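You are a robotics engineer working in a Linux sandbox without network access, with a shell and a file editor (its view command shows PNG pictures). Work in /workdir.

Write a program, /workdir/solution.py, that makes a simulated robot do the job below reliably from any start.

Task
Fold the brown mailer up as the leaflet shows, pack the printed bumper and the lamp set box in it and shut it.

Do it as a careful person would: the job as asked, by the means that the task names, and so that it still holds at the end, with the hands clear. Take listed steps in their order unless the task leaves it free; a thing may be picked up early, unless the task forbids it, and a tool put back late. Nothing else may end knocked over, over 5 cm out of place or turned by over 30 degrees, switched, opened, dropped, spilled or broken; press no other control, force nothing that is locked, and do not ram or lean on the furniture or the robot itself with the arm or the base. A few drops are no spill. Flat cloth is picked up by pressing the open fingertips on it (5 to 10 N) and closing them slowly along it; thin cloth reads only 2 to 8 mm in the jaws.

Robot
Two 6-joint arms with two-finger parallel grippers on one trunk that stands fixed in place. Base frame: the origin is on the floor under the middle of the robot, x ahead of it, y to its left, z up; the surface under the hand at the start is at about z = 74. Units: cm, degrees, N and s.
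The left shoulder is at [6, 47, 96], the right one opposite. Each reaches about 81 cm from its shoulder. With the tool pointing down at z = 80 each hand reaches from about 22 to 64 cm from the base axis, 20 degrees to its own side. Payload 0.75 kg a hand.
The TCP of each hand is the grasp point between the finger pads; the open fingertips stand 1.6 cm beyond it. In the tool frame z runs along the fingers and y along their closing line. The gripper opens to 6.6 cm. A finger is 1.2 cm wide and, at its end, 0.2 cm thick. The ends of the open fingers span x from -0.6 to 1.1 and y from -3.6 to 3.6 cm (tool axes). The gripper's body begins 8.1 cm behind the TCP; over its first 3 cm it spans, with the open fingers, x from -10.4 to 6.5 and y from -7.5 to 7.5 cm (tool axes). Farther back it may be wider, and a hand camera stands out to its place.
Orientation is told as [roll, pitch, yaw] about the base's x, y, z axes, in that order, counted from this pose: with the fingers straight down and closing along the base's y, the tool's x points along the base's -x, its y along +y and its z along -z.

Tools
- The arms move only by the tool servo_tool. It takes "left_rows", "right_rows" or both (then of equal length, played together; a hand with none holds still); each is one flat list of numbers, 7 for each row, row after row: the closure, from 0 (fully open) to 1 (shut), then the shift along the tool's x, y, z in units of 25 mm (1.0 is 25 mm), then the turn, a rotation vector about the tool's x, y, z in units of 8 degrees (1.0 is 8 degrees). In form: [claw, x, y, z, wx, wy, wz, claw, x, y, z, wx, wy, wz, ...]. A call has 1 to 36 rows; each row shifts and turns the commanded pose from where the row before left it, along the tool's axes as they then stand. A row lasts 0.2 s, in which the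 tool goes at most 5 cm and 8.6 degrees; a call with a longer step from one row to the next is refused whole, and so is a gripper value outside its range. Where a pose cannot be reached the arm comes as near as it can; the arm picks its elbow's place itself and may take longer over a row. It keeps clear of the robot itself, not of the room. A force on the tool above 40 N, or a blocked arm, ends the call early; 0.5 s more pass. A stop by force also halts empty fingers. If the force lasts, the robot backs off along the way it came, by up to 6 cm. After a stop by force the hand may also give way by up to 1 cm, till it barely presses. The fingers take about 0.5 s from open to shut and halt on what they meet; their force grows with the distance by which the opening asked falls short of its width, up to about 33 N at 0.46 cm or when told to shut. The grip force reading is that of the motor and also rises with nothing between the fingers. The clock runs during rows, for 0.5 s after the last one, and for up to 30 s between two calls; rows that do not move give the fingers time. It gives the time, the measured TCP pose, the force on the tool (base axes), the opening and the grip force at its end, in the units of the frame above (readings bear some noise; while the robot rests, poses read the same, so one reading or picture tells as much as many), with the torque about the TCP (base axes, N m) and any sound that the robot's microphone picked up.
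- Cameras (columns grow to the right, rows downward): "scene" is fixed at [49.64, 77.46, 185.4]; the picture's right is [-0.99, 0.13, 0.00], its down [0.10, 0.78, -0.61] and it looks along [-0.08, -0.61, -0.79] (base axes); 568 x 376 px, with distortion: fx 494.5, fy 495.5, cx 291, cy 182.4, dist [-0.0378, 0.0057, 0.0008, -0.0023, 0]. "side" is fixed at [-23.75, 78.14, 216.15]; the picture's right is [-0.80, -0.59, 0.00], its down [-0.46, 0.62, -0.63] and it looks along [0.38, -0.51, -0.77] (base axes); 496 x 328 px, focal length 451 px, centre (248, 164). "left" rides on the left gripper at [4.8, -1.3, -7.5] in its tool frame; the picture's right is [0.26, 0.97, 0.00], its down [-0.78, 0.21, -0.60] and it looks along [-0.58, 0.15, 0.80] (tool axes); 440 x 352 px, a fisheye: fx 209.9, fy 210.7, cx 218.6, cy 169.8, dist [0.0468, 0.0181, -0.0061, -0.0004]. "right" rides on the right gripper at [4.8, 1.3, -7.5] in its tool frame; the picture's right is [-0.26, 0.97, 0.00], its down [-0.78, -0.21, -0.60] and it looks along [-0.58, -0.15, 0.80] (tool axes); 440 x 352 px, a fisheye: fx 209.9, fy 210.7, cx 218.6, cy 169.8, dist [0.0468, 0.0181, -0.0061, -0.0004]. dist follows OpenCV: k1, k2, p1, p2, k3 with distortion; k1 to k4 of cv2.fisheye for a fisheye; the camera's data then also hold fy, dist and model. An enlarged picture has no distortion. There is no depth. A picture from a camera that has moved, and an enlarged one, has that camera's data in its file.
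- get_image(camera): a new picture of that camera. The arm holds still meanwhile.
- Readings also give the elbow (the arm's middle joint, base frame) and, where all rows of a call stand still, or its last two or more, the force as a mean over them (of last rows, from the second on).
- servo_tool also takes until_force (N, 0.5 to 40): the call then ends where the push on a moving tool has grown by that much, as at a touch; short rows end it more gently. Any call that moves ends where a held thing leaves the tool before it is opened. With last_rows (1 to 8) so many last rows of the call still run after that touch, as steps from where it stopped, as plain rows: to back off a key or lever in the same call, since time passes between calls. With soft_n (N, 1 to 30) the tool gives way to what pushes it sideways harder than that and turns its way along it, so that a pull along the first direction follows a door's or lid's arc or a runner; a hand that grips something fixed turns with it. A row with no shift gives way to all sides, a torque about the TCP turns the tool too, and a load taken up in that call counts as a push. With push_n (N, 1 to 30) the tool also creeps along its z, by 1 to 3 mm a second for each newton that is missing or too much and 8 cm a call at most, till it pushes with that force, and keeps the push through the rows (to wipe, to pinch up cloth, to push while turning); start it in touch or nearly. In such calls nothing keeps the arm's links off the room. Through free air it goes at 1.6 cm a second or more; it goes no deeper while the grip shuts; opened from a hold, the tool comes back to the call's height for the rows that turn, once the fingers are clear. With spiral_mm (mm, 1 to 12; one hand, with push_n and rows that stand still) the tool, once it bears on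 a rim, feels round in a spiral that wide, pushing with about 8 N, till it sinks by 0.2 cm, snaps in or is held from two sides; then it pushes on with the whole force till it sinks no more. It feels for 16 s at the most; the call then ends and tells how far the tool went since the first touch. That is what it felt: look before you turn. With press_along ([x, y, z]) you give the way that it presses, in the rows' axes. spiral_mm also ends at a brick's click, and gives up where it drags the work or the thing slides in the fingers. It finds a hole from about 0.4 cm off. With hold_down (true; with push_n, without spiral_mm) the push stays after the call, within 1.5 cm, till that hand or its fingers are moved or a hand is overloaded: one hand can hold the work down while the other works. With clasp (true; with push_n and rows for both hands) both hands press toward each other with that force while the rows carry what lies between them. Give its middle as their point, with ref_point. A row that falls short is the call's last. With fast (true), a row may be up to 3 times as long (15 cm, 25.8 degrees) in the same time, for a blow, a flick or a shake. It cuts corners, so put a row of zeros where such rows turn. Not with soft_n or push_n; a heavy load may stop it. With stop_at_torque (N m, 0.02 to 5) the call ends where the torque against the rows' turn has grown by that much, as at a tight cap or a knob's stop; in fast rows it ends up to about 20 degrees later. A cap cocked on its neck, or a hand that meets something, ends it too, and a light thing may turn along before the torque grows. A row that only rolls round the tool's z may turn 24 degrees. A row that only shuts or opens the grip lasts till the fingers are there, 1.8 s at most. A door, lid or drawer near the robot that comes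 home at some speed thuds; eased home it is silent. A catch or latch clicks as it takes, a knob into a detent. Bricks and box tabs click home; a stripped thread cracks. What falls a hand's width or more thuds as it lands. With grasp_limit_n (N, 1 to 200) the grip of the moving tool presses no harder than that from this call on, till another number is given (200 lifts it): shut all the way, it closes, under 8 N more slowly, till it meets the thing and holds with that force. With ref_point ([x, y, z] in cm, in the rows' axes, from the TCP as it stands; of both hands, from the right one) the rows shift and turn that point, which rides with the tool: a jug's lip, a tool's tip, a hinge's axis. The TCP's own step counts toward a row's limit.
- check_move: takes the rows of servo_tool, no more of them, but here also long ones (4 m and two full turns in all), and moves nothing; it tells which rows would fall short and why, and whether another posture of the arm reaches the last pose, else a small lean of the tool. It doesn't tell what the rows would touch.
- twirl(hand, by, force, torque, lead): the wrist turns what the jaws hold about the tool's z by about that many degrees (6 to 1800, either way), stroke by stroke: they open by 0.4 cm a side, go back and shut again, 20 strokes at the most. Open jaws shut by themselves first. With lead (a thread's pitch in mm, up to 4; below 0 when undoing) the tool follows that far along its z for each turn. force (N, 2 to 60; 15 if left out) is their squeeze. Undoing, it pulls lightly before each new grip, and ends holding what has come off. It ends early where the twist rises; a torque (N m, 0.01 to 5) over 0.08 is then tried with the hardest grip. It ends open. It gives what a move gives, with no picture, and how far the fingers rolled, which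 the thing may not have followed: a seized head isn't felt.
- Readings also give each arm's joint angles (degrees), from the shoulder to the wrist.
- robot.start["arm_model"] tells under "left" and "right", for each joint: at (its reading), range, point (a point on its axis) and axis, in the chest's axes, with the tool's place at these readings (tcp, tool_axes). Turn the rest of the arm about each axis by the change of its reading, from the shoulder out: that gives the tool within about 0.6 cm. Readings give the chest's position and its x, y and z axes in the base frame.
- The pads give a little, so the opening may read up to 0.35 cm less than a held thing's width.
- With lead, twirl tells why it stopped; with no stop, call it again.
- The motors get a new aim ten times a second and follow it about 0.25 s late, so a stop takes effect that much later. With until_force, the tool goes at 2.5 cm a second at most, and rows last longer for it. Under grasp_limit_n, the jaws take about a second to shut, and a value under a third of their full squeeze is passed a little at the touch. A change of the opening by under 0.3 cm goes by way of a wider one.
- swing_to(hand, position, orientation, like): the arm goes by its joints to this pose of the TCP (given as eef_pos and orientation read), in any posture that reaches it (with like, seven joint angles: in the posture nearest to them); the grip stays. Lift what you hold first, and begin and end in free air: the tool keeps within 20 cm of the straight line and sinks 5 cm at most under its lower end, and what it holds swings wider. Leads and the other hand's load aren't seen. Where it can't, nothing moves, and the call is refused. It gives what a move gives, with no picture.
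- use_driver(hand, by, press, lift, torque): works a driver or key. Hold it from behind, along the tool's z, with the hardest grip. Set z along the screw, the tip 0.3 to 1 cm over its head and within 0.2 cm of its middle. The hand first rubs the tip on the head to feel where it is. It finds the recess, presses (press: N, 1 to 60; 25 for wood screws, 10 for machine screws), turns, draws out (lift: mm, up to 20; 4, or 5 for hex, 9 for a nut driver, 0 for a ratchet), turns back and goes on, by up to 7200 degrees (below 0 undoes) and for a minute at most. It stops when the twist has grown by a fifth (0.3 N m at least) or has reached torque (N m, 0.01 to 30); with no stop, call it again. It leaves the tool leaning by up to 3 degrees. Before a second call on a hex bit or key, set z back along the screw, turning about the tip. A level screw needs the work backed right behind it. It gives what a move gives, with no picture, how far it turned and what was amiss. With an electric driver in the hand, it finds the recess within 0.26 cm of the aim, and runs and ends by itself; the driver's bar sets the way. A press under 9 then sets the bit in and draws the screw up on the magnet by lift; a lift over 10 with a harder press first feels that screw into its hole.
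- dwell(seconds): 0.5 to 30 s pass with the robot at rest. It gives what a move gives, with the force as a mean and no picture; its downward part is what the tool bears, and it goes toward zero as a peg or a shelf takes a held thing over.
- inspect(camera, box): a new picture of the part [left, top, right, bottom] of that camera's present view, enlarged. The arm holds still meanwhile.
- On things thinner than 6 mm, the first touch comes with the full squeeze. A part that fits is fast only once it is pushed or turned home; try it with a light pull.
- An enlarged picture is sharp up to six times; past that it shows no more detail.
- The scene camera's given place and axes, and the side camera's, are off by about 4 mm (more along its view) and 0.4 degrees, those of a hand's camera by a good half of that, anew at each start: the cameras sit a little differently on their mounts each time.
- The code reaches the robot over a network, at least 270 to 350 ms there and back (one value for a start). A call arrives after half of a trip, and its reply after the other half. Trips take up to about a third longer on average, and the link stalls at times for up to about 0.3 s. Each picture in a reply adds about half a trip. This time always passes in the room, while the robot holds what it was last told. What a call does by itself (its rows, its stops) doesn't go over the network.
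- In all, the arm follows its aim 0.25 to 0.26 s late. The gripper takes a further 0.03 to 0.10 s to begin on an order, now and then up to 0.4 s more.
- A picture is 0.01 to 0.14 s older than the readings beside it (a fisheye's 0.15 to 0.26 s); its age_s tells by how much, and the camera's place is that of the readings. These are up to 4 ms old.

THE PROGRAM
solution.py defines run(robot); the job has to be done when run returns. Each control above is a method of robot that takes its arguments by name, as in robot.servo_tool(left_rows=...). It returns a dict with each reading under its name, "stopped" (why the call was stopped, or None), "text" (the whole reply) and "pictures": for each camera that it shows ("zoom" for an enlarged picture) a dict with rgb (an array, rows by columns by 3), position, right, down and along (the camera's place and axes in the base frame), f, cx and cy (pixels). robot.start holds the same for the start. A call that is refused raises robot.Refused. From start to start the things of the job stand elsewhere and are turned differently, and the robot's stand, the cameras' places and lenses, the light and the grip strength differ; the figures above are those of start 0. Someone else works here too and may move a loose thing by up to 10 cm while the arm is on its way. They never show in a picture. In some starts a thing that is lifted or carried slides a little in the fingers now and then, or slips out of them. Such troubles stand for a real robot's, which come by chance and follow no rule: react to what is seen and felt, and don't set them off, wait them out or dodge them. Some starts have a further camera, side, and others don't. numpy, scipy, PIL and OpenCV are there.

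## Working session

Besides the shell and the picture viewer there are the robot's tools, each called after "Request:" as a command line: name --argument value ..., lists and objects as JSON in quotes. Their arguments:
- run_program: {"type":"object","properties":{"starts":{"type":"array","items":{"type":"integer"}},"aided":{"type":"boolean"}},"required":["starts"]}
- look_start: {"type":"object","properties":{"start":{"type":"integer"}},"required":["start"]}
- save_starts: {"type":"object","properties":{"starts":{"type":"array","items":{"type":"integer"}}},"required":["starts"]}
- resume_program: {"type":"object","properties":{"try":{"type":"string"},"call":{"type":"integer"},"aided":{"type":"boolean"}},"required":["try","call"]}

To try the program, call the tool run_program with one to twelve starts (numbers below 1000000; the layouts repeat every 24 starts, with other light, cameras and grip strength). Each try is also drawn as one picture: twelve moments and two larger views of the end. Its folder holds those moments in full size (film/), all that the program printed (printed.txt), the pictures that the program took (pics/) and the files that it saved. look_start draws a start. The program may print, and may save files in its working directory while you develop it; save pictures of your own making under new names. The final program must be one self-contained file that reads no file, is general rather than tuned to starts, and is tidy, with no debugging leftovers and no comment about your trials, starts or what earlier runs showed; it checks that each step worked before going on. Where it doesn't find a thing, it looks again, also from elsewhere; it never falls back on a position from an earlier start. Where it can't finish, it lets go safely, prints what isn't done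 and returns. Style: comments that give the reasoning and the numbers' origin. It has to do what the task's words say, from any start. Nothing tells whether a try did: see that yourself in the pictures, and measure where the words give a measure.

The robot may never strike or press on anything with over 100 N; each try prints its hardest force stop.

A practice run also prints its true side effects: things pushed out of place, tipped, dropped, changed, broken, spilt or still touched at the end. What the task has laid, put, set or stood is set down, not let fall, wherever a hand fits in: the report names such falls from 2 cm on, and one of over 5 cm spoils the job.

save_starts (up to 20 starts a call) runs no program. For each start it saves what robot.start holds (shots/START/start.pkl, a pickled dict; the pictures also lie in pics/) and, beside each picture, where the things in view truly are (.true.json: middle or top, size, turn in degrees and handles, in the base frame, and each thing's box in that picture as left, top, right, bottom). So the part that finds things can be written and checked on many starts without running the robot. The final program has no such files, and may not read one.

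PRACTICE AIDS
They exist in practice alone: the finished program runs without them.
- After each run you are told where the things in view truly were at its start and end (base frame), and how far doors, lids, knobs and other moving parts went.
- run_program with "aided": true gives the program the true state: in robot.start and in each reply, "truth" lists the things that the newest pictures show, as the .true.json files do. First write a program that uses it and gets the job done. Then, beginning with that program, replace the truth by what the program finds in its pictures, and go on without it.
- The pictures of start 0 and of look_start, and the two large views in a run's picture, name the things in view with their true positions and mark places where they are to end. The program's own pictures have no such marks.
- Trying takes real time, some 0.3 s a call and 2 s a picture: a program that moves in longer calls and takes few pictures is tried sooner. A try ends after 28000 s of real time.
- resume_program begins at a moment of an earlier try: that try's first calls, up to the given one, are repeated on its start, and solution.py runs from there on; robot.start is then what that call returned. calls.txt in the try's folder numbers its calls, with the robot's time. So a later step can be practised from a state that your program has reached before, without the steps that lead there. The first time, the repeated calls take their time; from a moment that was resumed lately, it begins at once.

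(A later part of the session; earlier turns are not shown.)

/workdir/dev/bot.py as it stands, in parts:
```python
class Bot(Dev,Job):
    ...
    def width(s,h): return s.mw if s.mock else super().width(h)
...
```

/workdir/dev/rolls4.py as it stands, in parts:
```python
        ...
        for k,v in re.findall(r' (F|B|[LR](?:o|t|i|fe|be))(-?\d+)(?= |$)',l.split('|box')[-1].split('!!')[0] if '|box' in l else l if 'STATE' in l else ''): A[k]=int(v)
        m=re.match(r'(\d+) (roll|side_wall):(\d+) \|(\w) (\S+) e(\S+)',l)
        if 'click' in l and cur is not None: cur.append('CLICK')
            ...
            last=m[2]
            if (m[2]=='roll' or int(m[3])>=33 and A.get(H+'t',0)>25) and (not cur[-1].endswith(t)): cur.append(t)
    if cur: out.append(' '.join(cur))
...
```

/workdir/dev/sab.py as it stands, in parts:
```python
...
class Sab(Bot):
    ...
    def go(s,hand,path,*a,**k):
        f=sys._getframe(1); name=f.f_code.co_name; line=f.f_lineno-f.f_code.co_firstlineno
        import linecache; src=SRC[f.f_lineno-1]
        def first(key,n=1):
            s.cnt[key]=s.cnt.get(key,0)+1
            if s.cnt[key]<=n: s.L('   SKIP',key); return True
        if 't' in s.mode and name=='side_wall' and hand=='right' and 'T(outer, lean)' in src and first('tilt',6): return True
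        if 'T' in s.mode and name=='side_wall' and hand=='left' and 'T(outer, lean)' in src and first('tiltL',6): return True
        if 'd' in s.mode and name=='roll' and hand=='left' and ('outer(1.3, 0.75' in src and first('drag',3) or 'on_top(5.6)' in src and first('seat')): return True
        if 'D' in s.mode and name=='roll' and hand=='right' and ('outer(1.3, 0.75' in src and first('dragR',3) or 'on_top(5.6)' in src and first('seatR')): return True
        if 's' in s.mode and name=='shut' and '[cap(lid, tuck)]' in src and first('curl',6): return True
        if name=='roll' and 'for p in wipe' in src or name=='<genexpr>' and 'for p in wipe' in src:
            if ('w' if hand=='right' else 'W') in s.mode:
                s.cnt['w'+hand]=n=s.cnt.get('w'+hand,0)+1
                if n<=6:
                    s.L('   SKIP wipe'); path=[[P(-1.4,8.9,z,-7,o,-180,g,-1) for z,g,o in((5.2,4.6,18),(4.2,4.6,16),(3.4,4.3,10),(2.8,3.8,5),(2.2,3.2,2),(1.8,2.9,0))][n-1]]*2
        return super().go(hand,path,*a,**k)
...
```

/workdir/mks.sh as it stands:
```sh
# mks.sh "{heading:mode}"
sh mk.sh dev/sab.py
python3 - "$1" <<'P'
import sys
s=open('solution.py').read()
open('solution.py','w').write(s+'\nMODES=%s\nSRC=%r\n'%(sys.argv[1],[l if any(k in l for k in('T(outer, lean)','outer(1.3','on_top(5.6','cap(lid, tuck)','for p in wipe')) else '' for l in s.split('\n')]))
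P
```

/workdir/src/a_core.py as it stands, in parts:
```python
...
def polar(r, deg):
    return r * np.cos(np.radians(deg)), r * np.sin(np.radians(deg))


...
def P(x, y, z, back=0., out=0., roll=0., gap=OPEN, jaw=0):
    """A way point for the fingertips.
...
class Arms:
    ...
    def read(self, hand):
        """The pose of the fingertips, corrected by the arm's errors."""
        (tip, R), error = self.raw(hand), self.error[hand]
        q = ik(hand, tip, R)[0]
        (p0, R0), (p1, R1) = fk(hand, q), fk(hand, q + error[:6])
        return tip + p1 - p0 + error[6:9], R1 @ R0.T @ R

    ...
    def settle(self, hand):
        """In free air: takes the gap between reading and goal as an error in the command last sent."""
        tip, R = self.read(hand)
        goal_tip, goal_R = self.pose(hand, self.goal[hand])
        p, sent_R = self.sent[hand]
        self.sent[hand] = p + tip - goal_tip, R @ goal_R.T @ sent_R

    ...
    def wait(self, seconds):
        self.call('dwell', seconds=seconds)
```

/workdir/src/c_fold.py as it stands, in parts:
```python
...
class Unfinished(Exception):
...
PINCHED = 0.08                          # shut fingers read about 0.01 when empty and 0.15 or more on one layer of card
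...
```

```bash
cd /workdir; mkdir -p old/074 && cp src/*.py old/074/; sed -n '/def side_wall/,$p' src/c_fold.py; cat src/d_shut.py
```

```text
    def side_wall(self, hand):
        """Raises a side wall and rolls its inner half down over the ears. Its creases lie at Y = 8.82, 14.63 and 15.31."""
        F = lambda y, z, gap=OPEN, jaw=-1, out=8: P(-2.8, y, z, 0, out, -180, gap, jaw)
        self.over(hand, -90, OPEN)
        # Lifted by its edge, the flap folds at the outermost crease; the inner wall then stands up and is pinched.
        for attempt in range(4):
            self.inspect_side(hand)
            self.go(hand, [P(-2.8, 20, 14, 0, 8, -180)], 20, 80)
            dy = self.lift_edge(hand, -2.8, 20.85, 5.85, -180, 1.2 + 0.15 * (attempt % 3))
            self.go(hand, [F(dy + 16.6, 3.2, 4.5), F(dy + 16.1, 3.3, 3), F(dy + 15.6, 3.4, 0, 0), F(dy + 15.6, 3.4, 0, 0)], 5)
            if self.width(hand) > PINCHED:
                break
            self.go(hand, [F(dy + 16.3, 3.4, 3), F(dy + 16.3, 3.4, 3), F(dy + 18, 12, 4)], 10)
        else:
            raise Unfinished(f'the {hand} side wall could not be lifted')

        def A(outer):
            """Holds the inner wall near upright while the outer one stands at this angle."""
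            lean = 82 + outer / 8
            y, z = np.add(polar(5.81, outer), polar(np.interp(outer, [40, 90], [3.4, 3.05]), lean))
            return F(dy + 9.27 - outer / 200 + y, z + 0.15, 0, 0, 90 - lean)
        self.go(hand, [A(f) for f in range(10, 91, 10)], 6)
        self.lying -= {('flap', SIDE[hand])}
        # The middle crease is still unbroken and would not take part in the roll. The fingers pinch the narrow top panel and tilt
        # it against the outer wall. They come down beyond where that wall springs back to (Y = 13.3), so as not to snag on it.
        O = lambda y, z, gap, out=12: P(-0.9, y, z, -9, out, -180, gap, -1)
        self.go(hand, [F(8.8, 9.7, 3.4, -1, -3), O(12, 9, 3.4, 5), O(14.2, 8, 3.6), O(14.2, 4.6, 3.6), O(12, 5.2, 3.4)], 8)
        self.go(hand, [O(10.1, 5.8, 3.0)] * 2, 6)
        self.go(hand, [O(10.1, 5.8, 1.5), O(10.1, 5.8, 0), O(10.1, 5.8, 0)])
        if self.width(hand) < PINCHED:
            raise Unfinished(f'the {hand} side wall slipped from the fingers')
        T = lambda outer, lean: O(9 + polar(5.55, outer)[0], polar(5.55, outer)[1] + 0.15, 0, 90 - lean)
        for outer, lean in ((68, 88), (56, 98), (45, 108), (33, 110), (22, 112), (12, 114)):
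            self.go(hand, [T(outer, lean)] * 2, 5)
        self.wait(3)
        self.go(hand, [T(22, 112), T(33, 110), T(45, 106), T(60, 101), T(78, 97), T(78, 97)], 5)
        self.go(hand, [T(65, 98), T(52, 99), T(52, 99)], 5)
        self.go(hand, [O(13.4, 4.7, 3, -9)] * 2)
        self.go(hand, [O(14.8, 6, 4, -5), O(14.8, 12.5, 4, 0), F(19, 12.5, 4, 1, 10)], 12)
        self.settle(hand)
        self.roll(hand)

    def roll(self, hand):
        """Rolls the inner wall over and down till its tab is heard to click into the slot; without that it would spring open."""
        inner = lambda y, z, gap, out=17: P(-1.4, y, z, -7, out, -180, gap, 1)
        outer = lambda z, gap, out, y=8.9: P(-1.4, y, z, -7, out, -180, gap, -1)
        astride = lambda z, gap, y=8.5, out=0: P(-1.4, y, z, -7, out, -180, gap)
        on_top = lambda z: P(0, 8.5, z, -15, 0, -180, 0)
        self.clicks = 0
        # The inner finger pushes the wall upright and goes on over its ridge (Y = 8.5, 6 high).
        lead = [inner(19, 6, 4, 12), inner(14, 6, 4, 14), inner(10.5, 6.6, 4.5), inner(8.6, 6.8, 5), outer(4.9, 5, 18, 11.3)]
        for _ in range(4):
            self.go(hand, lead, 8)
            self.go(hand, [outer(5.2, 5, 18, 8.8)] * 2, 5)
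            self.go(hand, [outer(5.2, gap, 18, 8.8) for gap in (4.2, 3.4, 2.8, 2.2)])
            # The outer finger presses the outer wall against the ears. That puts the inner one close to the ridge, where its wipe
            # keeps the top panel down; farther out it would lever the inner wall over the ears' edges.
            wipe = [outer(5.2, 1.6, 18, 8.7), outer(4.8, 1.5, 16, 8.7), outer(4.1, 1.9, 10, 8.7), outer(3.2, 2.3, 5, 8.7),
                    outer(2.4, 2.7, 2), outer(1.8, 2.9, 0)]
            if all(self.go(hand, [p, p], 4) and self.lag(hand)[2] < 1.2 for p in wipe):
                # The fingers close gently on the foot and draw it down, which takes the tab to the slot.
                for gaps in ((2.5, 2.0, 1.6, 1.2, 0.8), (1.3, 0.8), (1.3, 0.8)):
                    for gap in gaps:
                        self.go(hand, [outer(1.8, gap, 2)] * 3, 4)
                    self.go(hand, [outer(1.3, 0.75, -2), outer(0.7, 0.75, -6), outer(0.7, 0.75, -6)], 3)
                    if self.clicks:
                        break
                    self.step(hand, [(0, 0, 1.3)] * 3)
                self.go(hand, [astride(1.2, 3, out=-4)] * 2)
            self.go(hand, [astride(7.5, 3), astride(7.5, 0)], 10)
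            self.settle(hand)
            # A press on the ridge seats the tab.
            self.go(hand, [on_top(7.3)])
            self.go(hand, [on_top(5.6)] * 2, 3)
            self.go(hand, [on_top(8), astride(9, 3, 16, 12)], 10)
            if self.clicks:
                return
            # Sprung open, the wall is too limp to be pushed by its inner half; the outer finger brings it back and stays behind it.
            lead = [outer(8, 5.3, 16, 16), outer(3.8, 5.3, 17, 15), outer(4, 5.3, 18, 12.3), outer(4.9, 5, 18, 10.8)]
        raise Unfinished(f'the {hand} side wall has not clicked home')


# ------------------------------------------------------------------------------------------------ packing and shutting

HINGE, LID = np.array([5.4, 5.93]), 9.97        # (X, z) of the lid's crease on the folded tray, and the lid's length
HAND_FOR = {BUMPER: 'left', LAMP: 'right'}
# The bumper is gripped off its middle, so that the fingers that lay it stand beside the lamp set box and not on it.
OFFSET = {BUMPER: 2.8, LAMP: 0.}
# Clear table on each side of the lid, beyond the side flaps and short of the leaflet.
PARKING = {item: np.array([53, 23 * SIDE[hand], TABLE]) for item, hand in HAND_FOR.items()}
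# The outermost points of the gripper's body (hand camera, rail, far end), from the fingertips in the tool's axes.
BODY = np.array([[x, s * y, z] for x, y, z in ((6.6, 2.5, -8.7), (2.2, 7.5, -9), (-2.2, 7.5, -9), (-11, 2.5, -10.5)) for s in (1, -1)])


def on_lid(lid, tuck, along_lid, along_tuck):
    """(X, z) of a point on the lid or tuck flap; the angles count forward, the lid's from upright."""
    return HINGE + np.add(polar(along_lid, 90 + lid), polar(along_tuck, 90 + lid + tuck))


class Packer(Folder):
    def inspect_tray(self, *hands):
        for pose in (BESIDE, P(-1, 15, 10, 0, 10, -90), P(-2, 24, 16, 0, 20, -90)):
            self.move({hand: [pose] for hand in hands}, 20, 80)
            for hand in hands:
                self.settle(hand)
            if self.refresh(*hands, cm=0.5, deg=1):
                return
        raise Unfinished('the folded tray is not to be seen as it should stand')

    def wing(self, hand):
        self.over(hand, -90, OPEN)
        for attempt in range(3):
            self.inspect_tray(hand)
            if self.sweep(hand, BACK, 5.6, 7.7, 10.2, 2, 3.9, 0.5 + 0.5 * attempt):
                return
        raise Unfinished(f'the {hand} wing is not folded in')

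    def tuck(self, hand):
        """Pinches the tuck flap from above and folds it forward, while bending the lid back out of the way of the packing."""
        def T(lid, tuck, gap=0., up=1.7):
            x, z = on_lid(lid, tuck, LID - 0.1, up)
            return P(x, 4.5, z, -lid - tuck, 12, 90, gap)
        for _ in range(3):
            self.inspect_tray(hand)
            self.over(hand, 90, OPEN)
            self.go(hand, [P(0, 17, 22, 0, 15, 90), T(-2, 0, OPEN, 7)], 20, 80)
            self.settle(hand)
            self.go(hand, [T(-2, 0, OPEN), T(-2, 0, 2), T(-2, 0), T(-2, 0)], 10)
            if self.width(hand) > PINCHED:
                break
            self.go(hand, [T(-2, 0, OPEN), T(-2, 0, OPEN, 7), P(0, 17, 22, 0, 15, 90)])
            self.over(hand, -90, OPEN)
        else:
            raise Unfinished('the tuck flap could not be gripped')
        # The flap goes only to 108 degrees: it is to spring against the inside of the front wall and so keep the lid shut.
        for lid, tuck in ((-5, 20), (-15, 40), (-32, 60), (-50, 80), (-65, 96), (-76, 108)):
            self.go(hand, [T(lid + 6, tuck - 8), T(lid, tuck)], 6)
        self.wait(4)
        if self.width(hand) < PINCHED:
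            raise Unfinished('the tuck flap slipped from the fingers')
        self.go(hand, [T(-64, 94), T(-52, 78), T(-40, 62), T(-40, 62, 3), T(-40, 62, 3)], 6)
        self.go(hand, [T(-40, 62, 3, 7.5), P(0, 15, 22, 0, 10, 90, 3)], 15)

    def find_item(self, item):
        """(centre, direction) of a thing on the table, seen by a fixed camera or from places above its own side of the table."""
        hand = HAND_FOR[item]
        for place in (None, (42, 40), (32, 34), (50, 30), (36, 20)):
            if place:
                self.go(hand, [P(*place, 22, 0, 0, -90)], 20, 80, frame=ROOM)
            for views in (lambda: [self.view(hand)], self.fixed_views):
                # A score is the coloured share of the outline less that of a ring round it; 1 is a perfect match.
                score, centre, axis = max((view.spot(item, [42, 0], 55) for view in views()), key=lambda match: match[0])
                if score > 0.62:
                    return centre, axis
        raise Unfinished(f'the {item} was not found')

    def grip_for(self, item, centre, axis):
        """The most comfortable grip across the thing: its frame, and (offset along the thing, lean back, lean out)."""
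        hand, usual = HAND_FOR[item], (OFFSET[item], 0, 0)

        def cost(option):
            frame, (offset, *lean) = option
            amiss = 0
            for z in (11, 0.5):
                tip, R = self.pose(hand, self.resolve(hand, P(0, offset, z, *lean, -90), frame))
                joints, reach = ik(hand, tip, R)
                turned = ik(hand, tip, attitude(hand, 0, 0, 0, -90))[0][5] + SIDE[hand] * frame[1]
                wrist_roll = abs(turned + wrap(joints[5] - turned))
                # The body keeps a centimetre off the robot's own stand (x < 17.5, z < 84), and off the tray and its open lid.
                body = tip + BODY @ R.T
                x, y, height = self.local(body).T
                in_stand = np.minimum(18.5 - body[:, 0], 85.2 - body[:, 2]).max()
                in_tray = np.min([x + 7, 19 - x, 10 - abs(y), np.where(x < 4, 7.5, 20) - height], 0).max() * self.tray
                amiss = max(amiss, reach - 59, wrist_roll - 163, in_stand, in_tray / 3)
            return wrist_roll + 200 * (option[1] != usual) + 200 * any(lean) + 1000 * amiss
        frames = [(np.r_[centre[:2], TABLE], wrap(axis - 90) + turn) for turn in (-180, 0, 180)]
        grips = [(share * OFFSET[item], *lean) for share in (1, 0, -1) for lean in ((0, 0), (20, 0), (-20, 0), (0, 20), (0, -20))]
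        return min(((frame, grip) for frame in frames for grip in grips), key=cost)

    def lift_item(self, item, centre, axis):
        """Takes the thing up; gives the grip and the height at which the fingers met the table, or None."""
        hand, width = HAND_FOR[item], SIZE[item][1]
        # The hand hovers and looks till the thing is where it was last seen, since it may have been moved meanwhile.
        for _ in range(5):
            frame, grip = self.grip_for(item, centre, axis)
            F = lambda z, gap=OPEN: P(0, grip[0], z, *grip[1:], -90, gap)
            self.go(hand, [F(11)], 20, 80, frame=frame)
            self.settle(hand)
            before = centre, axis
            score, centre, axis = self.view(hand).spot(item, centre, 14)
            if score < 0.5:
                return None
            if np.linalg.norm(centre - before[0]) < 0.6 and abs(wrap(2 * (axis - before[1]))) < 12:
                break
        frame, gap = (np.r_[centre[:2], TABLE], frame[1] + wrap(2 * (axis - before[1])) / 2), min(OPEN, width + 3)
        # The fingers feel for the table, so that the thing can later be set down to the millimetre. Friction alone reads under 20 N.
        lead = [F(3, gap), F(1, gap)]
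        for aim in np.arange(0.1, -1.6, -0.3):
            moved = self.go(hand, lead + [F(aim, gap)], 10, frame=frame)
            lead = []
            if not moved or self.lag(hand)[2] > 0.3 or self.reply[hand + '_contact_force'][2] > 20:
                break
        floor = self.read(hand)[0][2] - TABLE
        if floor < 1.2:
            self.go(hand, [F(floor + 0.45, gap), F(floor + 0.45, width + 0.5), *[F(floor + 0.45, 0)] * 2], 10, frame=frame)
            self.carrying = abs(self.width(hand) - width + 0.15) < 0.4
        if self.carrying and self.go(hand, [F(4.5, 0)], 10, frame=frame):
            return grip, floor
        self.carrying = False
        self.go(hand, [F(max(floor, 0) + 0.5, gap)] * 2 + [F(11, gap)], 10, frame=frame)
        return None

    def carry(self, hand, path, *pace, **options):
        """Whether the thing is still in the fingers at the end of the path."""
        self.carrying = self.go(hand, path, *pace, **options) and self.width(hand) > 1.2
        return self.carrying

    def bring(self, hand, y, above):
        """Carries the thing low over the table, and over the wall (6 high) only at the last, while the other hand watches the tray."""
        if not self.carry(hand, [P(-2, y, 4.5, 0, 0, -90, 0)], 15, 60):
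            return False
        self.refresh(OTHER[hand], cm=0.3, deg=1)
        if not self.carry(hand, [P(-2, y - 4, 8, 0, 0, -90, 0), above], 15, 60):
            return False
        self.settle(hand)
        return True

    def lay_lamp(self, hand, floor):
        """Sets the lamp set box down mid-tray, where the fingers have room to open, and pushes it back to leave room for the bumper."""
        F = lambda x, z, back, gap, jaw=0: P(x, 2.5, floor + z, back, 0, -90, gap, jaw)
        if self.bring(hand, 20, F(-0.5, 8, -5, 0)) and self.carry(hand, [F(0.2, 3, -2, 0), F(0.2, 0.9, 0, 0), F(0.2, 0.9, 0, 0)], 6):
            self.carrying = False
            self.go(hand, [F(0.2, 0.9, 0, 4.8)] * 2)
            self.go(hand, [F(-1.2, 1.1, -9, 4.7, -1), F(-0.1, 1.1, -18, 4.6, -1), F(-0.1, 1.1, -18, 4.6, -1)], 3)
            self.go(hand, [F(-0.8, 2.6, -14, 4.6, -1), F(-3, 9, -10, 4.6, -1)], 12)

    def lay_bumper(self, hand, floor):
        """Sets the bumper down in the front half, off the front wall where the tuck flap comes down."""
        F = lambda x, z, back, gap, roll=-93: P(x, 3, floor + z, back, 0, roll, gap)
        if not self.bring(hand, 25, F(-1.5, 8, 0, 0)):
            return
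        # Its far end is turned a little off the lamp set box, and farther if it still comes to rest on that.
        for roll in (-93, -101):
            if not self.carry(hand, [F(-1.5, 4, 2, 0, roll), F(-1.95, 2.4, 6, 0, roll), *[F(-1.95, 1, 7, 0, roll)] * 2], 6):
                return
            if self.lag(hand)[2] < 0.8:
                break
        self.carrying = False
        self.go(hand, [F(-1.9, 1, 7, 3.0, roll)] * 2)
        self.go(hand, [F(-1.6, 3.5, 5, 3.0, roll), F(-1.5, 9, 0, 3.0)], 12)

    def park(self, item, grip, floor):
        hand, frame = HAND_FOR[item], (PARKING[item], 0.)
        F = lambda z, gap: P(0, grip[0], floor + z, *grip[1:], -90, gap)
        if self.carry(hand, [F(4.5, 0)], 15, 60, frame=frame) and self.carry(hand, [F(0.5, 0)] * 2, 6, frame=frame):
            self.carrying = False
            self.go(hand, [F(0.5, SIZE[item][1] + 1.5)] * 2, frame=frame)

    def withdraw(self, hand):
        """Lifts the fingers straight up, clear of the tray. Anything that is still in them is set down first."""
        self.carrying = False
        if self.goal[hand][7] < 0.5 and self.width(hand) > 1.2:
            self.step(hand, [(0, min(0, TABLE + 0.3 - self.goal[hand][2]), 0)], 3, until_force=15)
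            self.step(hand, [(0, 0, min(OPEN, self.width(hand) + 0.8))] * 3)
        self.step(hand, [(0, max(0, TABLE + 11 - self.goal[hand][2]), self.goal[hand][7])], 12)

    def clear_away(self, item):
        """Parks the thing if it lies where the mailer's side flaps (to Y = 21) or its lid (to Y = 12.5) will be worked."""
        for _ in range(5):
            centre, axis = self.find_item(item)
            outline = [centre + rot('Z', axis) @ [i * SIZE[item][0], j * SIZE[item][1], 0] for i in (-0.5, 0, 0.5) for j in (-0.5, 0.5)]
            if all(abs(y - 0.5) > (24 if x < 48 else 15) for x, y, _ in outline):
                return
            grip = self.lift_item(item, centre, axis)
            if grip:
                self.park(item, *grip)
            self.withdraw(HAND_FOR[item])
        raise Unfinished(f'the {item} lies in the way')

    def packed(self, item):
        hand = HAND_FOR[item]
        for pose in (P(-3, 11, 14, 0, 5, -90), P(-3, 16, 14, 0, 15, -90), P(-2, 6, 14, -5, 0, -90)):
            self.go(hand, [pose], 20, 80)
            score, centre, _ = self.view(hand).spot(item, self.origin, 9)
            x, y, _ = self.local(centre)
            if score > 0.45 and abs(x) < 4.5 and abs(y) < 7:
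                return True
        return False

    def square_tray(self):
        """Looks where the tray stands, and brings it back to where both hands reach it if it has been moved."""
        self.inspect_tray(*SIDE)
        if np.linalg.norm(self.origin - [37.5, -1, TABLE]) > 3 or abs(self.heading) > 9:
            self.grab('left', 2, 8, 37, 3)
            self.ungrab('left')
            self.inspect_tray(*SIDE)

    def pack(self, item):
        hand = HAND_FOR[item]
        for _ in range(7):
            self.square_tray()
            grip = self.lift_item(item, *self.find_item(item))
            # Only the usual grip fits into the tray; with any other, the thing is parked and taken anew.
            if grip and grip[0] != (OFFSET[item], 0, 0):
                self.park(item, *grip)
            elif grip:
                (self.lay_lamp if item == LAMP else self.lay_bumper)(hand, grip[1])
            self.withdraw(hand)
            if grip and self.packed(item):
                return
        raise Unfinished(f'the {item} is not packed')

    def hold_rim(self, hand):
        """Presses the open fingertips on a side wall's ridge, leaning out of the lid's way."""
        F = lambda z: P(0, 8.45, z, 0, 45, 90, OPEN)
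        self.over(hand, 90, OPEN)
        self.go(hand, [F(9)], 20, 80)
        self.settle(hand)
        self.go(hand, [F(6.9), F(6.4)], 5)
        self.press(hand, 15)

    def shut(self, hand, early):
        """Shuts the lid with one hand: the rear finger lies on the lid, and the front one curls the tuck flap in behind the wall.

        The curl begins early degrees sooner and goes twice that farther, for a lid whose crease has gone limp.
        """
        def behind(lid, tuck):
            x, z = on_lid(lid, tuck, LID, 3.4) + polar(0.15, lid + tuck)
            return P(x, 2, z, 45, np.interp(lid, [-45, 20], [68, 55]), -90, 5.8, -1)

        def cap(lid, tuck, up=0.):
            # The fingers bear about 3 cm to each side of the crease; nearer to it, the front one would slide over the corner.
            rear = on_lid(lid, 0, LID - 3, 0) + polar(0.15, lid)
            front = on_lid(lid, tuck, LID, 3.3) + polar(0.15, lid + tuck)
            back = np.degrees(np.arctan2(front[1] - rear[1], rear[0] - front[0]))
            out = np.clip(back, 12, 50)
            x, z = rear + polar(0.55 * np.sin(np.radians(out)), 90 - back)
            return P(x, 2, z + up, back, out, -90, np.linalg.norm(front - rear), 1)
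        # The open lid reaches to X = 13; the fingertips come in from the side 2 cm behind that, so as not to hook its edge.
        entry = lambda y: P(15, y, 15.6, 20, 68, -90, 3, -1)
        self.go(hand, [P(2, 20, 19, 10, 50, -90), entry(15)], 20, 60)
        self.settle(hand)
        self.go(hand, [entry(2)], 15)
        self.go(hand, [behind(-45, 45), behind(-30, 58), behind(-15, 62), behind(0, 68)], 6, 30)
        self.go(hand, [cap(32, 15), cap(46 - early, 15)], 6, 30)
        # The flap's end passes inside the front wall only if it is curled past 105 degrees while the lid goes from 55 to 68.
        curl = 112 + 2 * early
        for lid, tuck in ((47 - early, 45), (48 - early, 70), (50 - early, 92), (52 - early, curl), (60, curl), (68, curl)):
            self.go(hand, [cap(lid, tuck)], 4, 25)
        self.go(hand, [cap(71, 90), cap(74, 50), cap(76, -10)], 4, 30)
        for lid in (84, 90, 95):
            self.go(hand, [cap(lid, -10)], 3, 30)
        self.wait(3)
        self.go(hand, [cap(86, -10)], 1)
        self.go(hand, [cap(86, -10, 5)], 8)

    def reopen(self, hand):
        """Bends a lid that has sprung ajar (to about 55 degrees) right back, with the shut fingers put under its end from the side."""
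        def under(lid, y=5.):
            x, z = on_lid(lid, 90, LID + 0.6, np.interp(lid, [-70, 0, 55], [1.2, 2, 3.5]))
            return P(x, y, z, 0, 65, -90, 0)
        self.go(hand, [under(55, 16)], 20, 80)
        self.settle(hand)
        self.go(hand, [under(55)], 8)
        self.go(hand, [under(lid) for lid in np.linspace(40, -70, 8)], 6)
        self.wait(4)
        self.go(hand, [under(-50), under(-20), under(-20, 16)], 10)

    def press_home(self, hand):
        """Presses the lid level, as the flap's friction may hold it a little short of that; whether it went down to the rim (z = 6)."""
        F = lambda z, x=-3: P(x, 0, z, 0, 10, 0, 0)
        self.go(hand, [P(-3, 12, 14, 0, 10, -45, 0), F(11)], 20, 80)
        self.settle(hand)
        # Sent 0.9 cm too low, the arm presses with about 10 N; its give would drag the lid backward, which the shift in X takes back.
        self.go(hand, [F(8), F(7), F(6.4), F(5.9, -3.1), F(5.4, -3.3), F(5, -3.5)], 5)
        self.wait(2)
        level = self.read(hand)[0][2] - TABLE < 6.7
        self.go(hand, [F(6.5, -3.2)], 1.5)
        self.go(hand, [F(11)])
        return level

    def is_shut(self, hand):
        """Beyond the dark side wall, a shut lid shows twice as bright. With the flap outside it springs ajar, and all is dark there."""
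        self.go(hand, [BESIDE], 20, 80)
        view, s = self.view(hand), SIDE[hand]
        light = lambda ys, zs: view.sample(view.light, view.project(
            np.array([self.world([x, s * y, z]) for x in np.linspace(-3.5, 3.5, 15) for y in ys for z in zs])))
        lid, wall = light(np.linspace(5, 7.2, 5), [6.1]), light([8.95], np.linspace(1.5, 4.5, 5))
        return np.percentile(lid, 15) - np.median(wall) > np.log(1.25)
```

```bash
cd /workdir && python3 - <<'E'
s=open('src/c_fold.py').read()
a=s.index("        # The middle crease is still unbroken"); b=s.index("            if all(self.go(hand, [p, p], 4)")
s=s[:a]+'''        self.go(hand, [F(8.8, 9.7, 3.4, -1, -3)], 8)
        self.crease_top(hand)
        self.roll(hand)

    def crease_top(self, hand):
        """Folds the side wall's middle crease, which would otherwise be too stiff to take part in the roll.

        The top panel beyond it is only 0.7 wide. The fingers pinch that near upright, and bear the outer wall down under it.
        """
        F = lambda y, z, gap, out=12: P(-0.9, y, z, -9, out, -180, gap, -1)
        # The fingers come down beyond where the outer wall springs back to (Y = 13.3), so as not to snag on it.
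        self.go(hand, [F(12, 9, 3.4, 5), F(14.2, 8, 3.6), F(14.2, 4.6, 3.6), F(12, 5.2, 3.4)], 8)
        self.go(hand, [F(10.1, 5.8, 3.0)] * 2, 6)
        self.go(hand, [F(10.1, 5.8, 1.5), F(10.1, 5.8, 0), F(10.1, 5.8, 0)])
        if self.width(hand) < PINCHED:
            raise Unfinished(f'the {hand} side wall slipped from the fingers')

        def T(outer, top):
            """Holds the outer wall and the top panel at these angles from flat; the crease is folded by their difference."""
            y, z = polar(5.55, outer)
            return F(9 + y, z + 0.15, 0, 90 - top)
        for outer, top in ((68, 88), (56, 98), (45, 108), (33, 110), (22, 112), (12, 114)):
            self.go(hand, [T(outer, top)] * 2, 5)
        self.wait(3)
        # Unfolded once more, the crease rests a little more open, and the inner wall stands steep enough to be pushed.
        self.go(hand, [T(22, 112), T(33, 110), T(45, 106), T(60, 101), T(78, 97), T(78, 97)], 5)
        self.go(hand, [T(65, 98), T(52, 99), T(52, 99)], 5)
        self.go(hand, [F(13.4, 4.7, 3, -9)] * 2)
        self.go(hand, [F(14.8, 6, 4, -5), F(14.8, 12.5, 4, 0), P(-2.8, 19, 12.5, 0, 10, -180, 4, 1)], 12)
        self.settle(hand)

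    def roll(self, hand):
        """Rolls the inner wall over and down till its tab is heard to click into the slot; without that it would spring open."""
        inner = lambda y, z, gap, out=17: P(-1.4, y, z, -7, out, -180, gap, 1)
        outer = lambda z, gap, out, y=8.9: P(-1.4, y, z, -7, out, -180, gap, -1)
        astride = lambda z, gap, y=8.5, out=0: P(-1.4, y, z, -7, out, -180, gap)
        on_top = lambda z: P(0, 8.5, z, -15, 0, -180, 0)
        self.clicks = 0
        # The inner finger pushes the wall most of the way up and goes on over its ridge (Y = 8.5, 6 high).
        lead = [inner(19, 6, 4, 12), inner(14, 6, 4, 14), inner(10.5, 6.6, 4.5), inner(8.6, 6.8, 5), outer(4.9, 5, 18, 11.3)]
        for _ in range(4):
            self.go(hand, lead, 8)
            # The outer finger stands the outer wall against the ears. Only then does the inner one come down, close to the ridge:
            # farther in, it would lever the inner wall over the ears' edges and lift the top panel.
            self.go(hand, [outer(5.2, 5, 18, 8.8)] * 2, 5)
            self.go(hand, [outer(5.2, gap, 18, 8.8) for gap in (4.2, 3.4, 2.8, 2.2)])
            wipe = [outer(5.2, 1.6, 18, 8.7), outer(4.8, 1.5, 16, 8.7), outer(4.1, 1.9, 10, 8.7), outer(3.2, 2.3, 5, 8.7),
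                    outer(2.4, 2.7, 2), outer(1.8, 2.9, 0)]
'''+s[b:]
open('src/c_fold.py','w').write(s)
s=open('dev/sab.py').read()
s=s.replace("name=='side_wall'","name=='crease_top'").replace("'T(outer, lean)'","'T(outer, top)'")
open('dev/sab.py','w').write(s)
s=open('mks.sh').read().replace("'T(outer, lean)'","'T(outer, top)'"); open('mks.sh','w').write(s)
s=open('dev/rolls4.py').read().replace("(roll|side_wall)","(roll|crease_top)").replace("int(m[3])>=33","int(m[3])>=17"); open('dev/rolls4.py','w').write(s)
E
awk 'length>140' src/*.py; sh mks.sh "{-6:'wD',13:'Wd',-3:'wW',5:'Wds'}" && python3 dev/mock.py 6; grep -c SKIP /tmp/mock/log.txt
```

```text
216 roll:17   HH 2.0 cam/rail@0/2
217 roll:17   HH 2.0 cam/rail@0/2
34
```

Request:
run_program --starts '[54,55,69,70,24,35,43,28,47,27]' --aided true

```text
start 54: the program ran to its end; ended at 902 s after 453 calls; force stops 0; side effects: none; picture: runs/075_start54/film.png
truly, at the start (base frame, cm): brown mailer middle [37.9, 1.3, 74.1], turned -96.0 degrees; printed bumper middle [34.1, 37.4, 74.8], turned 142.0 degrees; brown mailer inside top [38.3, 1.2, 74.3], turned -96.0 degrees; lamp set box middle [33.4, -26.6, 74.9], turned -78.0 degrees; brown mailer right outer wall middle [36.7, -10.4, 74.1], turned to -0.0 degrees (shut 90.0, open 0.0); brown mailer right wall top middle [36.3, -13.6, 74.1], turned to -0.0 degrees (shut 90.0, open 0.0); brown mailer right front ear middle [28.9, -8.6, 74.1], turned to -0.0 degrees (shut 90.0, open 0.0); brown mailer right inner wall middle [36.0, -16.7, 74.1], turned to -0.0 degrees (shut 90.0, open 0.0); brown mailer left inner wall middle [39.7, 19.3, 74.1], turned to -0.0 degrees (shut 90.0, open 0.0); brown mailer left wall top middle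 [39.4, 16.2, 74.1], turned to -0.0 degrees (shut 90.0, open 0.0); brown mailer right back ear middle [44.6, -10.2, 74.1], turned to 0.0 degrees (shut 90.0, open 0.0); brown mailer left outer wall middle [39.1, 13.0, 74.1], turned to -0.0 degrees (shut 90.0, open 0.0); brown mailer left front ear middle [31.1, 12.8, 74.1], turned to -0.0 degrees (shut 90.0, open 0.0); brown mailer front wall middle [29.9, 2.1, 74.1], turned to 0.0 degrees (shut 90.0, open 0.0); brown mailer left back ear middle [46.9, 11.2, 74.1], turned to 0.0 degrees (shut 90.0, open 0.0); brown mailer back wall middle [45.9, 0.5, 74.1], turned to -0.0 degrees (shut 90.0, open 0.0)
truly, at the end (base frame, cm): brown mailer middle [37.2, -0.8, 74.1], turned -90.0 degrees; brown mailer left wall top middle [37.1, 7.7, 80.0], turned to 83.9 degrees (shut 90.0, open 0.0); brown mailer left outer wall middle [37.1, 8.0, 77.1], turned to 89.5 degrees (shut 90.0, open 0.0); brown mailer right wall top middle [37.2, -9.3, 80.0], turned to 82.0 degrees (shut 90.0, open 0.0); brown mailer left inner wall middle [37.1, 7.3, 77.2], turned to 95.3 degrees (shut 90.0, open 0.0); brown mailer left lid wing middle [37.2, 6.8, 77.6], turned to 92.6 degrees (shut 90.0, open 0.0); brown mailer left back ear middle [39.9, 7.7, 76.9], turned to 89.5 degrees (shut 90.0, open 0.0); brown mailer right front ear middle [34.3, -9.3, 76.9], turned to 89.7 degrees (shut 90.0, open 0.0); brown mailer right outer wall middle [37.2, -9.7, 77.1], turned to 89.6 degrees (shut 90.0, open 0.0); brown mailer right inner wall middle [37.2, -9.0, 77.2], turned to 97.2 degrees (shut 90.0, open 0.0); brown mailer lid middle [37.2, -0.8, 79.7], turned to 91.4 degrees (shut 90.0, open 0.0); brown mailer tuck flap middle [32.3, -0.9, 76.9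], turned to 88.2 degrees (shut 90.0, open 0.0); brown mailer front wall middle [32.0, -0.9, 77.0], turned to 89.0 degrees (shut 90.0, open 0.0); brown mailer back wall middle [42.2, -0.8, 77.1], turned to 91.3 degrees (shut 90.0, open 0.0); beadlock ring middle [35.5, 52.5, 74.3], turned -90.0 degrees; front rim half middle [45.0, 52.5, 75.3], turned -75.0 degrees
truly, parts that move: brown mailer right outer wall turns from 90 (shut) to 0 (open) degrees: -0 at the start, -15.7 to 90.5 on the way, 89.6 at the end; brown mailer right wall top turns from 90 (shut) to 0 (open) degrees: -0 at the start, -2.4 to 101.3 on the way, 82 at the end; brown mailer right front ear turns from 90 (shut) to 0 (open) degrees: -0 at the start, -6.9 to 172 on the way, 89.7 at the end; brown mailer right inner wall turns from 90 (shut) to 0 (open) degrees: -0 at the start, -0 to 99.3 on the way, 97.2 at the end; brown mailer left inner wall turns from 90 (shut) to 0 (open) degrees: -0 at the start, -0.1 to 99 on the way, 95.3 at the end; brown mailer left wall top turns from 90 (shut) to 0 (open) degrees: -0 at the start, -1.5 to 98.3 on the way, 83.9 at the end; brown mailer right back ear turns from 90 (shut) to 0 (open) degrees: 0 at the start, -27.8 to 172 on the way, 91.1 at the end; brown mailer left outer wall turns from 90 (shut) to 0 (open) degrees: -0 at the start, -0 to 90.7 on the way, 89.5 at the end

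start 55: the program ran to its end; ended at 787 s after 383 calls; force stops 0; side effects: none; picture: runs/075_start55/film.png
truly, at the start (base frame, cm): brown mailer middle [35.4, 0.2, 74.1], turned -77.0 degrees; printed bumper middle [50.4, 33.4, 74.8], turned 136.0 degrees; brown mailer inside top [35.8, 0.2, 74.3], turned -77.0 degrees; lamp set box middle [35.5, -34.4, 74.9], turned -30.0 degrees; brown mailer left back ear middle [40.7, 12.4, 74.1], turned to 0.0 degrees (shut 90.0, open 0.0); brown mailer right wall top middle [38.8, -14.4, 74.1], turned to -0.0 degrees (shut 90.0, open 0.0); brown mailer right outer wall middle [38.1, -11.3, 74.1], turned to -0.0 degrees (shut 90.0, open 0.0); brown mailer right inner wall middle [39.5, -17.5, 74.1], turned to -0.0 degrees (shut 90.0, open 0.0); brown mailer left wall top middle [32.1, 14.8, 74.1], turned to -0.0 degrees (shut 90.0, open 0.0); brown mailer left inner wall middle [31.4, 17.8, 74.1], turned to -0.0 degrees (shut 90.0, open 0.0); brown mailer left outer wall middle [32.8, 11.6, 74.1], turned to -0.0 degrees (shut 90.0, open 0.0); brown mailer right back ear middle [45.6, -8.5, 74.1], turned to 0.0 degrees (shut 90.0, open 0.0); brown mailer right front ear middle [30.1, -12.1, 74.1], turned to -0.0 degrees (shut 90.0, open 0.0); brown mailer left lid wing middle [48.8, 13.3, 74.1], turned to 0.0 degrees (shut 90.0, open 0.0); brown mailer left front ear middle [25.3, 8.8, 74.1], turned to -0.0 degrees (shut 90.0, open 0.0); brown mailer back wall middle [43.3, 2.0, 74.1], turned to -0.0 degrees (shut 90.0, open 0.0)
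truly, at the end (base frame, cm): brown mailer middle [37.9, -1.1, 74.1], turned -88.0 degrees; printed bumper middle [50.4, 33.4, 74.8], turned 136.0 degrees; brown mailer inside top [38.3, -1.1, 74.3], turned -88.0 degrees; lamp set box middle [35.5, -34.4, 74.9], turned -30.0 degrees; brown mailer left wall top middle [37.7, 7.4, 80.0], turned to 80.3 degrees (shut 90.0, open 0.0); brown mailer left lid wing middle [44.9, 6.7, 85.2], turned to 92.4 degrees (shut 90.0, open 0.0); brown mailer left outer wall middle [37.7, 7.7, 77.1], turned to 89.6 degrees (shut 90.0, open 0.0); brown mailer left inner wall middle [37.7, 7.0, 77.2], turned to 98.8 degrees (shut 90.0, open 0.0); brown mailer left back ear middle [41.0, 7.5, 77.2], turned to 89.9 degrees (shut 90.0, open 0.0); brown mailer right lid wing middle [45.3, -8.2, 85.2], turned to 100.3 degrees (shut 90.0, open 0.0); brown mailer right wall top middle [38.2, -9.6, 80.0], turned to 82.5 degrees (shut 90.0, open 0.0); brown mailer lid middle [46.8, -0.9, 84.0], turned to -28.0 degrees (shut 90.0, open 0.0); brown mailer right outer wall middle [38.2, -10.0, 77.1], turned to 89.6 degrees (shut 90.0, open 0.0); brown mailer tuck flap middle [49.0, -0.8, 90.5], turned to 50.1 degrees (shut 90.0, open 0.0); brown mailer right inner wall middle [38.2, -9.3, 77.2], turned to 96.7 degrees (shut 90.0, open 0.0); brown mailer right back ear middle [41.5, -9.5, 77.2], turned to 89.9 degrees (shut 90.0, open 0.0)
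truly, parts that move: brown mailer left back ear turns from 90 (shut) to 0 (open) degrees: 0 at the start, -74.1 to 172 on the way, 89.9 at the end; brown mailer right wall top turns from 90 (shut) to 0 (open) degrees: -0 at the start, -2.2 to 99 on the way, 82.5 at the end; brown mailer right outer wall turns from 90 (shut) to 0 (open) degrees: -0 at the start, -10.1 to 90.5 on the way, 89.6 at the end; brown mailer right inner wall turns from 90 (shut) to 0 (open) degrees: -0 at the start, -0 to 108.8 on the way, 96.7 at the end; brown mailer left wall top turns from 90 (shut) to 0 (open) degrees: -0 at the start, -1 to 94.5 on the way, 80.3 at the end; brown mailer left inner wall turns from 90 (shut) to 0 (open) degrees: -0 at the start, -0.1 to 106.7 on the way, 98.8 at the end; brown mailer left outer wall turns from 90 (shut) to 0 (open) degrees: -0 at the start, -0 to 90.7 on the way, 89.6 at the end; brown mailer right back ear turns from 90 (shut) to 0 (open) degrees: 0 at the start, -27.4 to 172 on the way, 89.9 at the end

start 69: the program ran to its end; ended at 989 s after 477 calls; force stops 0; side effects: none; picture: runs/075_start69/film.png
truly, at the start (base frame, cm): brown mailer middle [34.4, 7.7, 74.1], turned -93.0 degrees; printed bumper middle [42.7, 48.3, 74.8], turned 20.0 degrees; brown mailer inside top [34.8, 7.7, 74.3], turned -93.0 degrees; lamp set box middle [38.8, -25.7, 74.9], turned -124.0 degrees; brown mailer left inner wall middle [35.2, 25.8, 74.1], turned to -0.0 degrees (shut 90.0, open 0.0); brown mailer left wall top middle [35.1, 22.7, 74.1], turned to -0.0 degrees (shut 90.0, open 0.0); brown mailer left outer wall middle [34.9, 19.4, 74.1], turned to -0.0 degrees (shut 90.0, open 0.0); brown mailer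 left front ear middle [27.0, 18.8, 74.1], turned to -0.0 degrees (shut 90.0, open 0.0); brown mailer left back ear middle [42.8, 18.1, 74.1], turned to 0.0 degrees (shut 90.0, open 0.0); brown mailer right front ear middle [26.0, -2.6, 74.1], turned to -0.0 degrees (shut 90.0, open 0.0); brown mailer right wall top middle [33.7, -7.3, 74.1], turned to -0.0 degrees (shut 90.0, open 0.0); brown mailer right outer wall middle [33.8, -4.0, 74.1], turned to -0.0 degrees (shut 90.0, open 0.0); brown mailer right inner wall middle [33.5, -10.4, 74.1], turned to -0.0 degrees (shut 90.0, open 0.0); brown mailer front wall middle [26.4, 8.1, 74.1], turned to 0.0 degrees (shut 90.0, open 0.0); brown mailer left lid wing middle [50.8, 16.8, 74.1], turned to 0.0 degrees (shut 90.0, open 0.0); brown mailer back wall middle [42.4, 7.3, 74.1], turned to -0.0 degrees (shut 90.0, open 0.0)
truly, at the end (base frame, cm): brown mailer middle [38.8, 0.3, 74.1], turned -90.0 degrees; printed bumper middle [37.1, 0.0, 75.1], turned -93.0 degrees; brown mailer inside top [39.2, 0.3, 74.3], turned -90.0 degrees; lamp set box middle [40.5, -2.0, 75.2], turned -90.0 degrees; brown mailer left wall top middle [38.8, 8.8, 80.0], turned to 83.5 degrees (shut 90.0, open 0.0); brown mailer left outer wall middle [38.8, 9.1, 77.1], turned to 89.5 degrees (shut 90.0, open 0.0); brown mailer left inner wall middle [38.8, 8.4, 77.2], turned to 95.7 degrees (shut 90.0, open 0.0); brown mailer right wall top middle [38.7, -8.3, 80.0], turned to 88.1 degrees (shut 90.0, open 0.0); brown mailer left back ear middle [41.9, 8.8, 77.0], turned to 89.4 degrees (shut 90.0, open 0.0); brown mailer left lid wing middle [39.4, 7.6, 77.6], turned to 100.0 degrees (shut 90.0, open 0.0); brown mailer right outer wall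 middle [38.7, -8.6, 77.1], turned to 89.5 degrees (shut 90.0, open 0.0); brown mailer right inner wall middle [38.7, -7.9, 77.2], turned to 91.2 degrees (shut 90.0, open 0.0); brown mailer right lid wing middle [39.3, -7.5, 77.6], turned to 89.5 degrees (shut 90.0, open 0.0); brown mailer right back ear middle [41.8, -8.3, 77.0], turned to 89.7 degrees (shut 90.0, open 0.0); brown mailer lid middle [39.3, 0.3, 79.7], turned to 95.9 degrees (shut 90.0, open 0.0); brown mailer tuck flap middle [34.1, 0.3, 76.9], turned to 83.1 degrees (shut 90.0, open 0.0)
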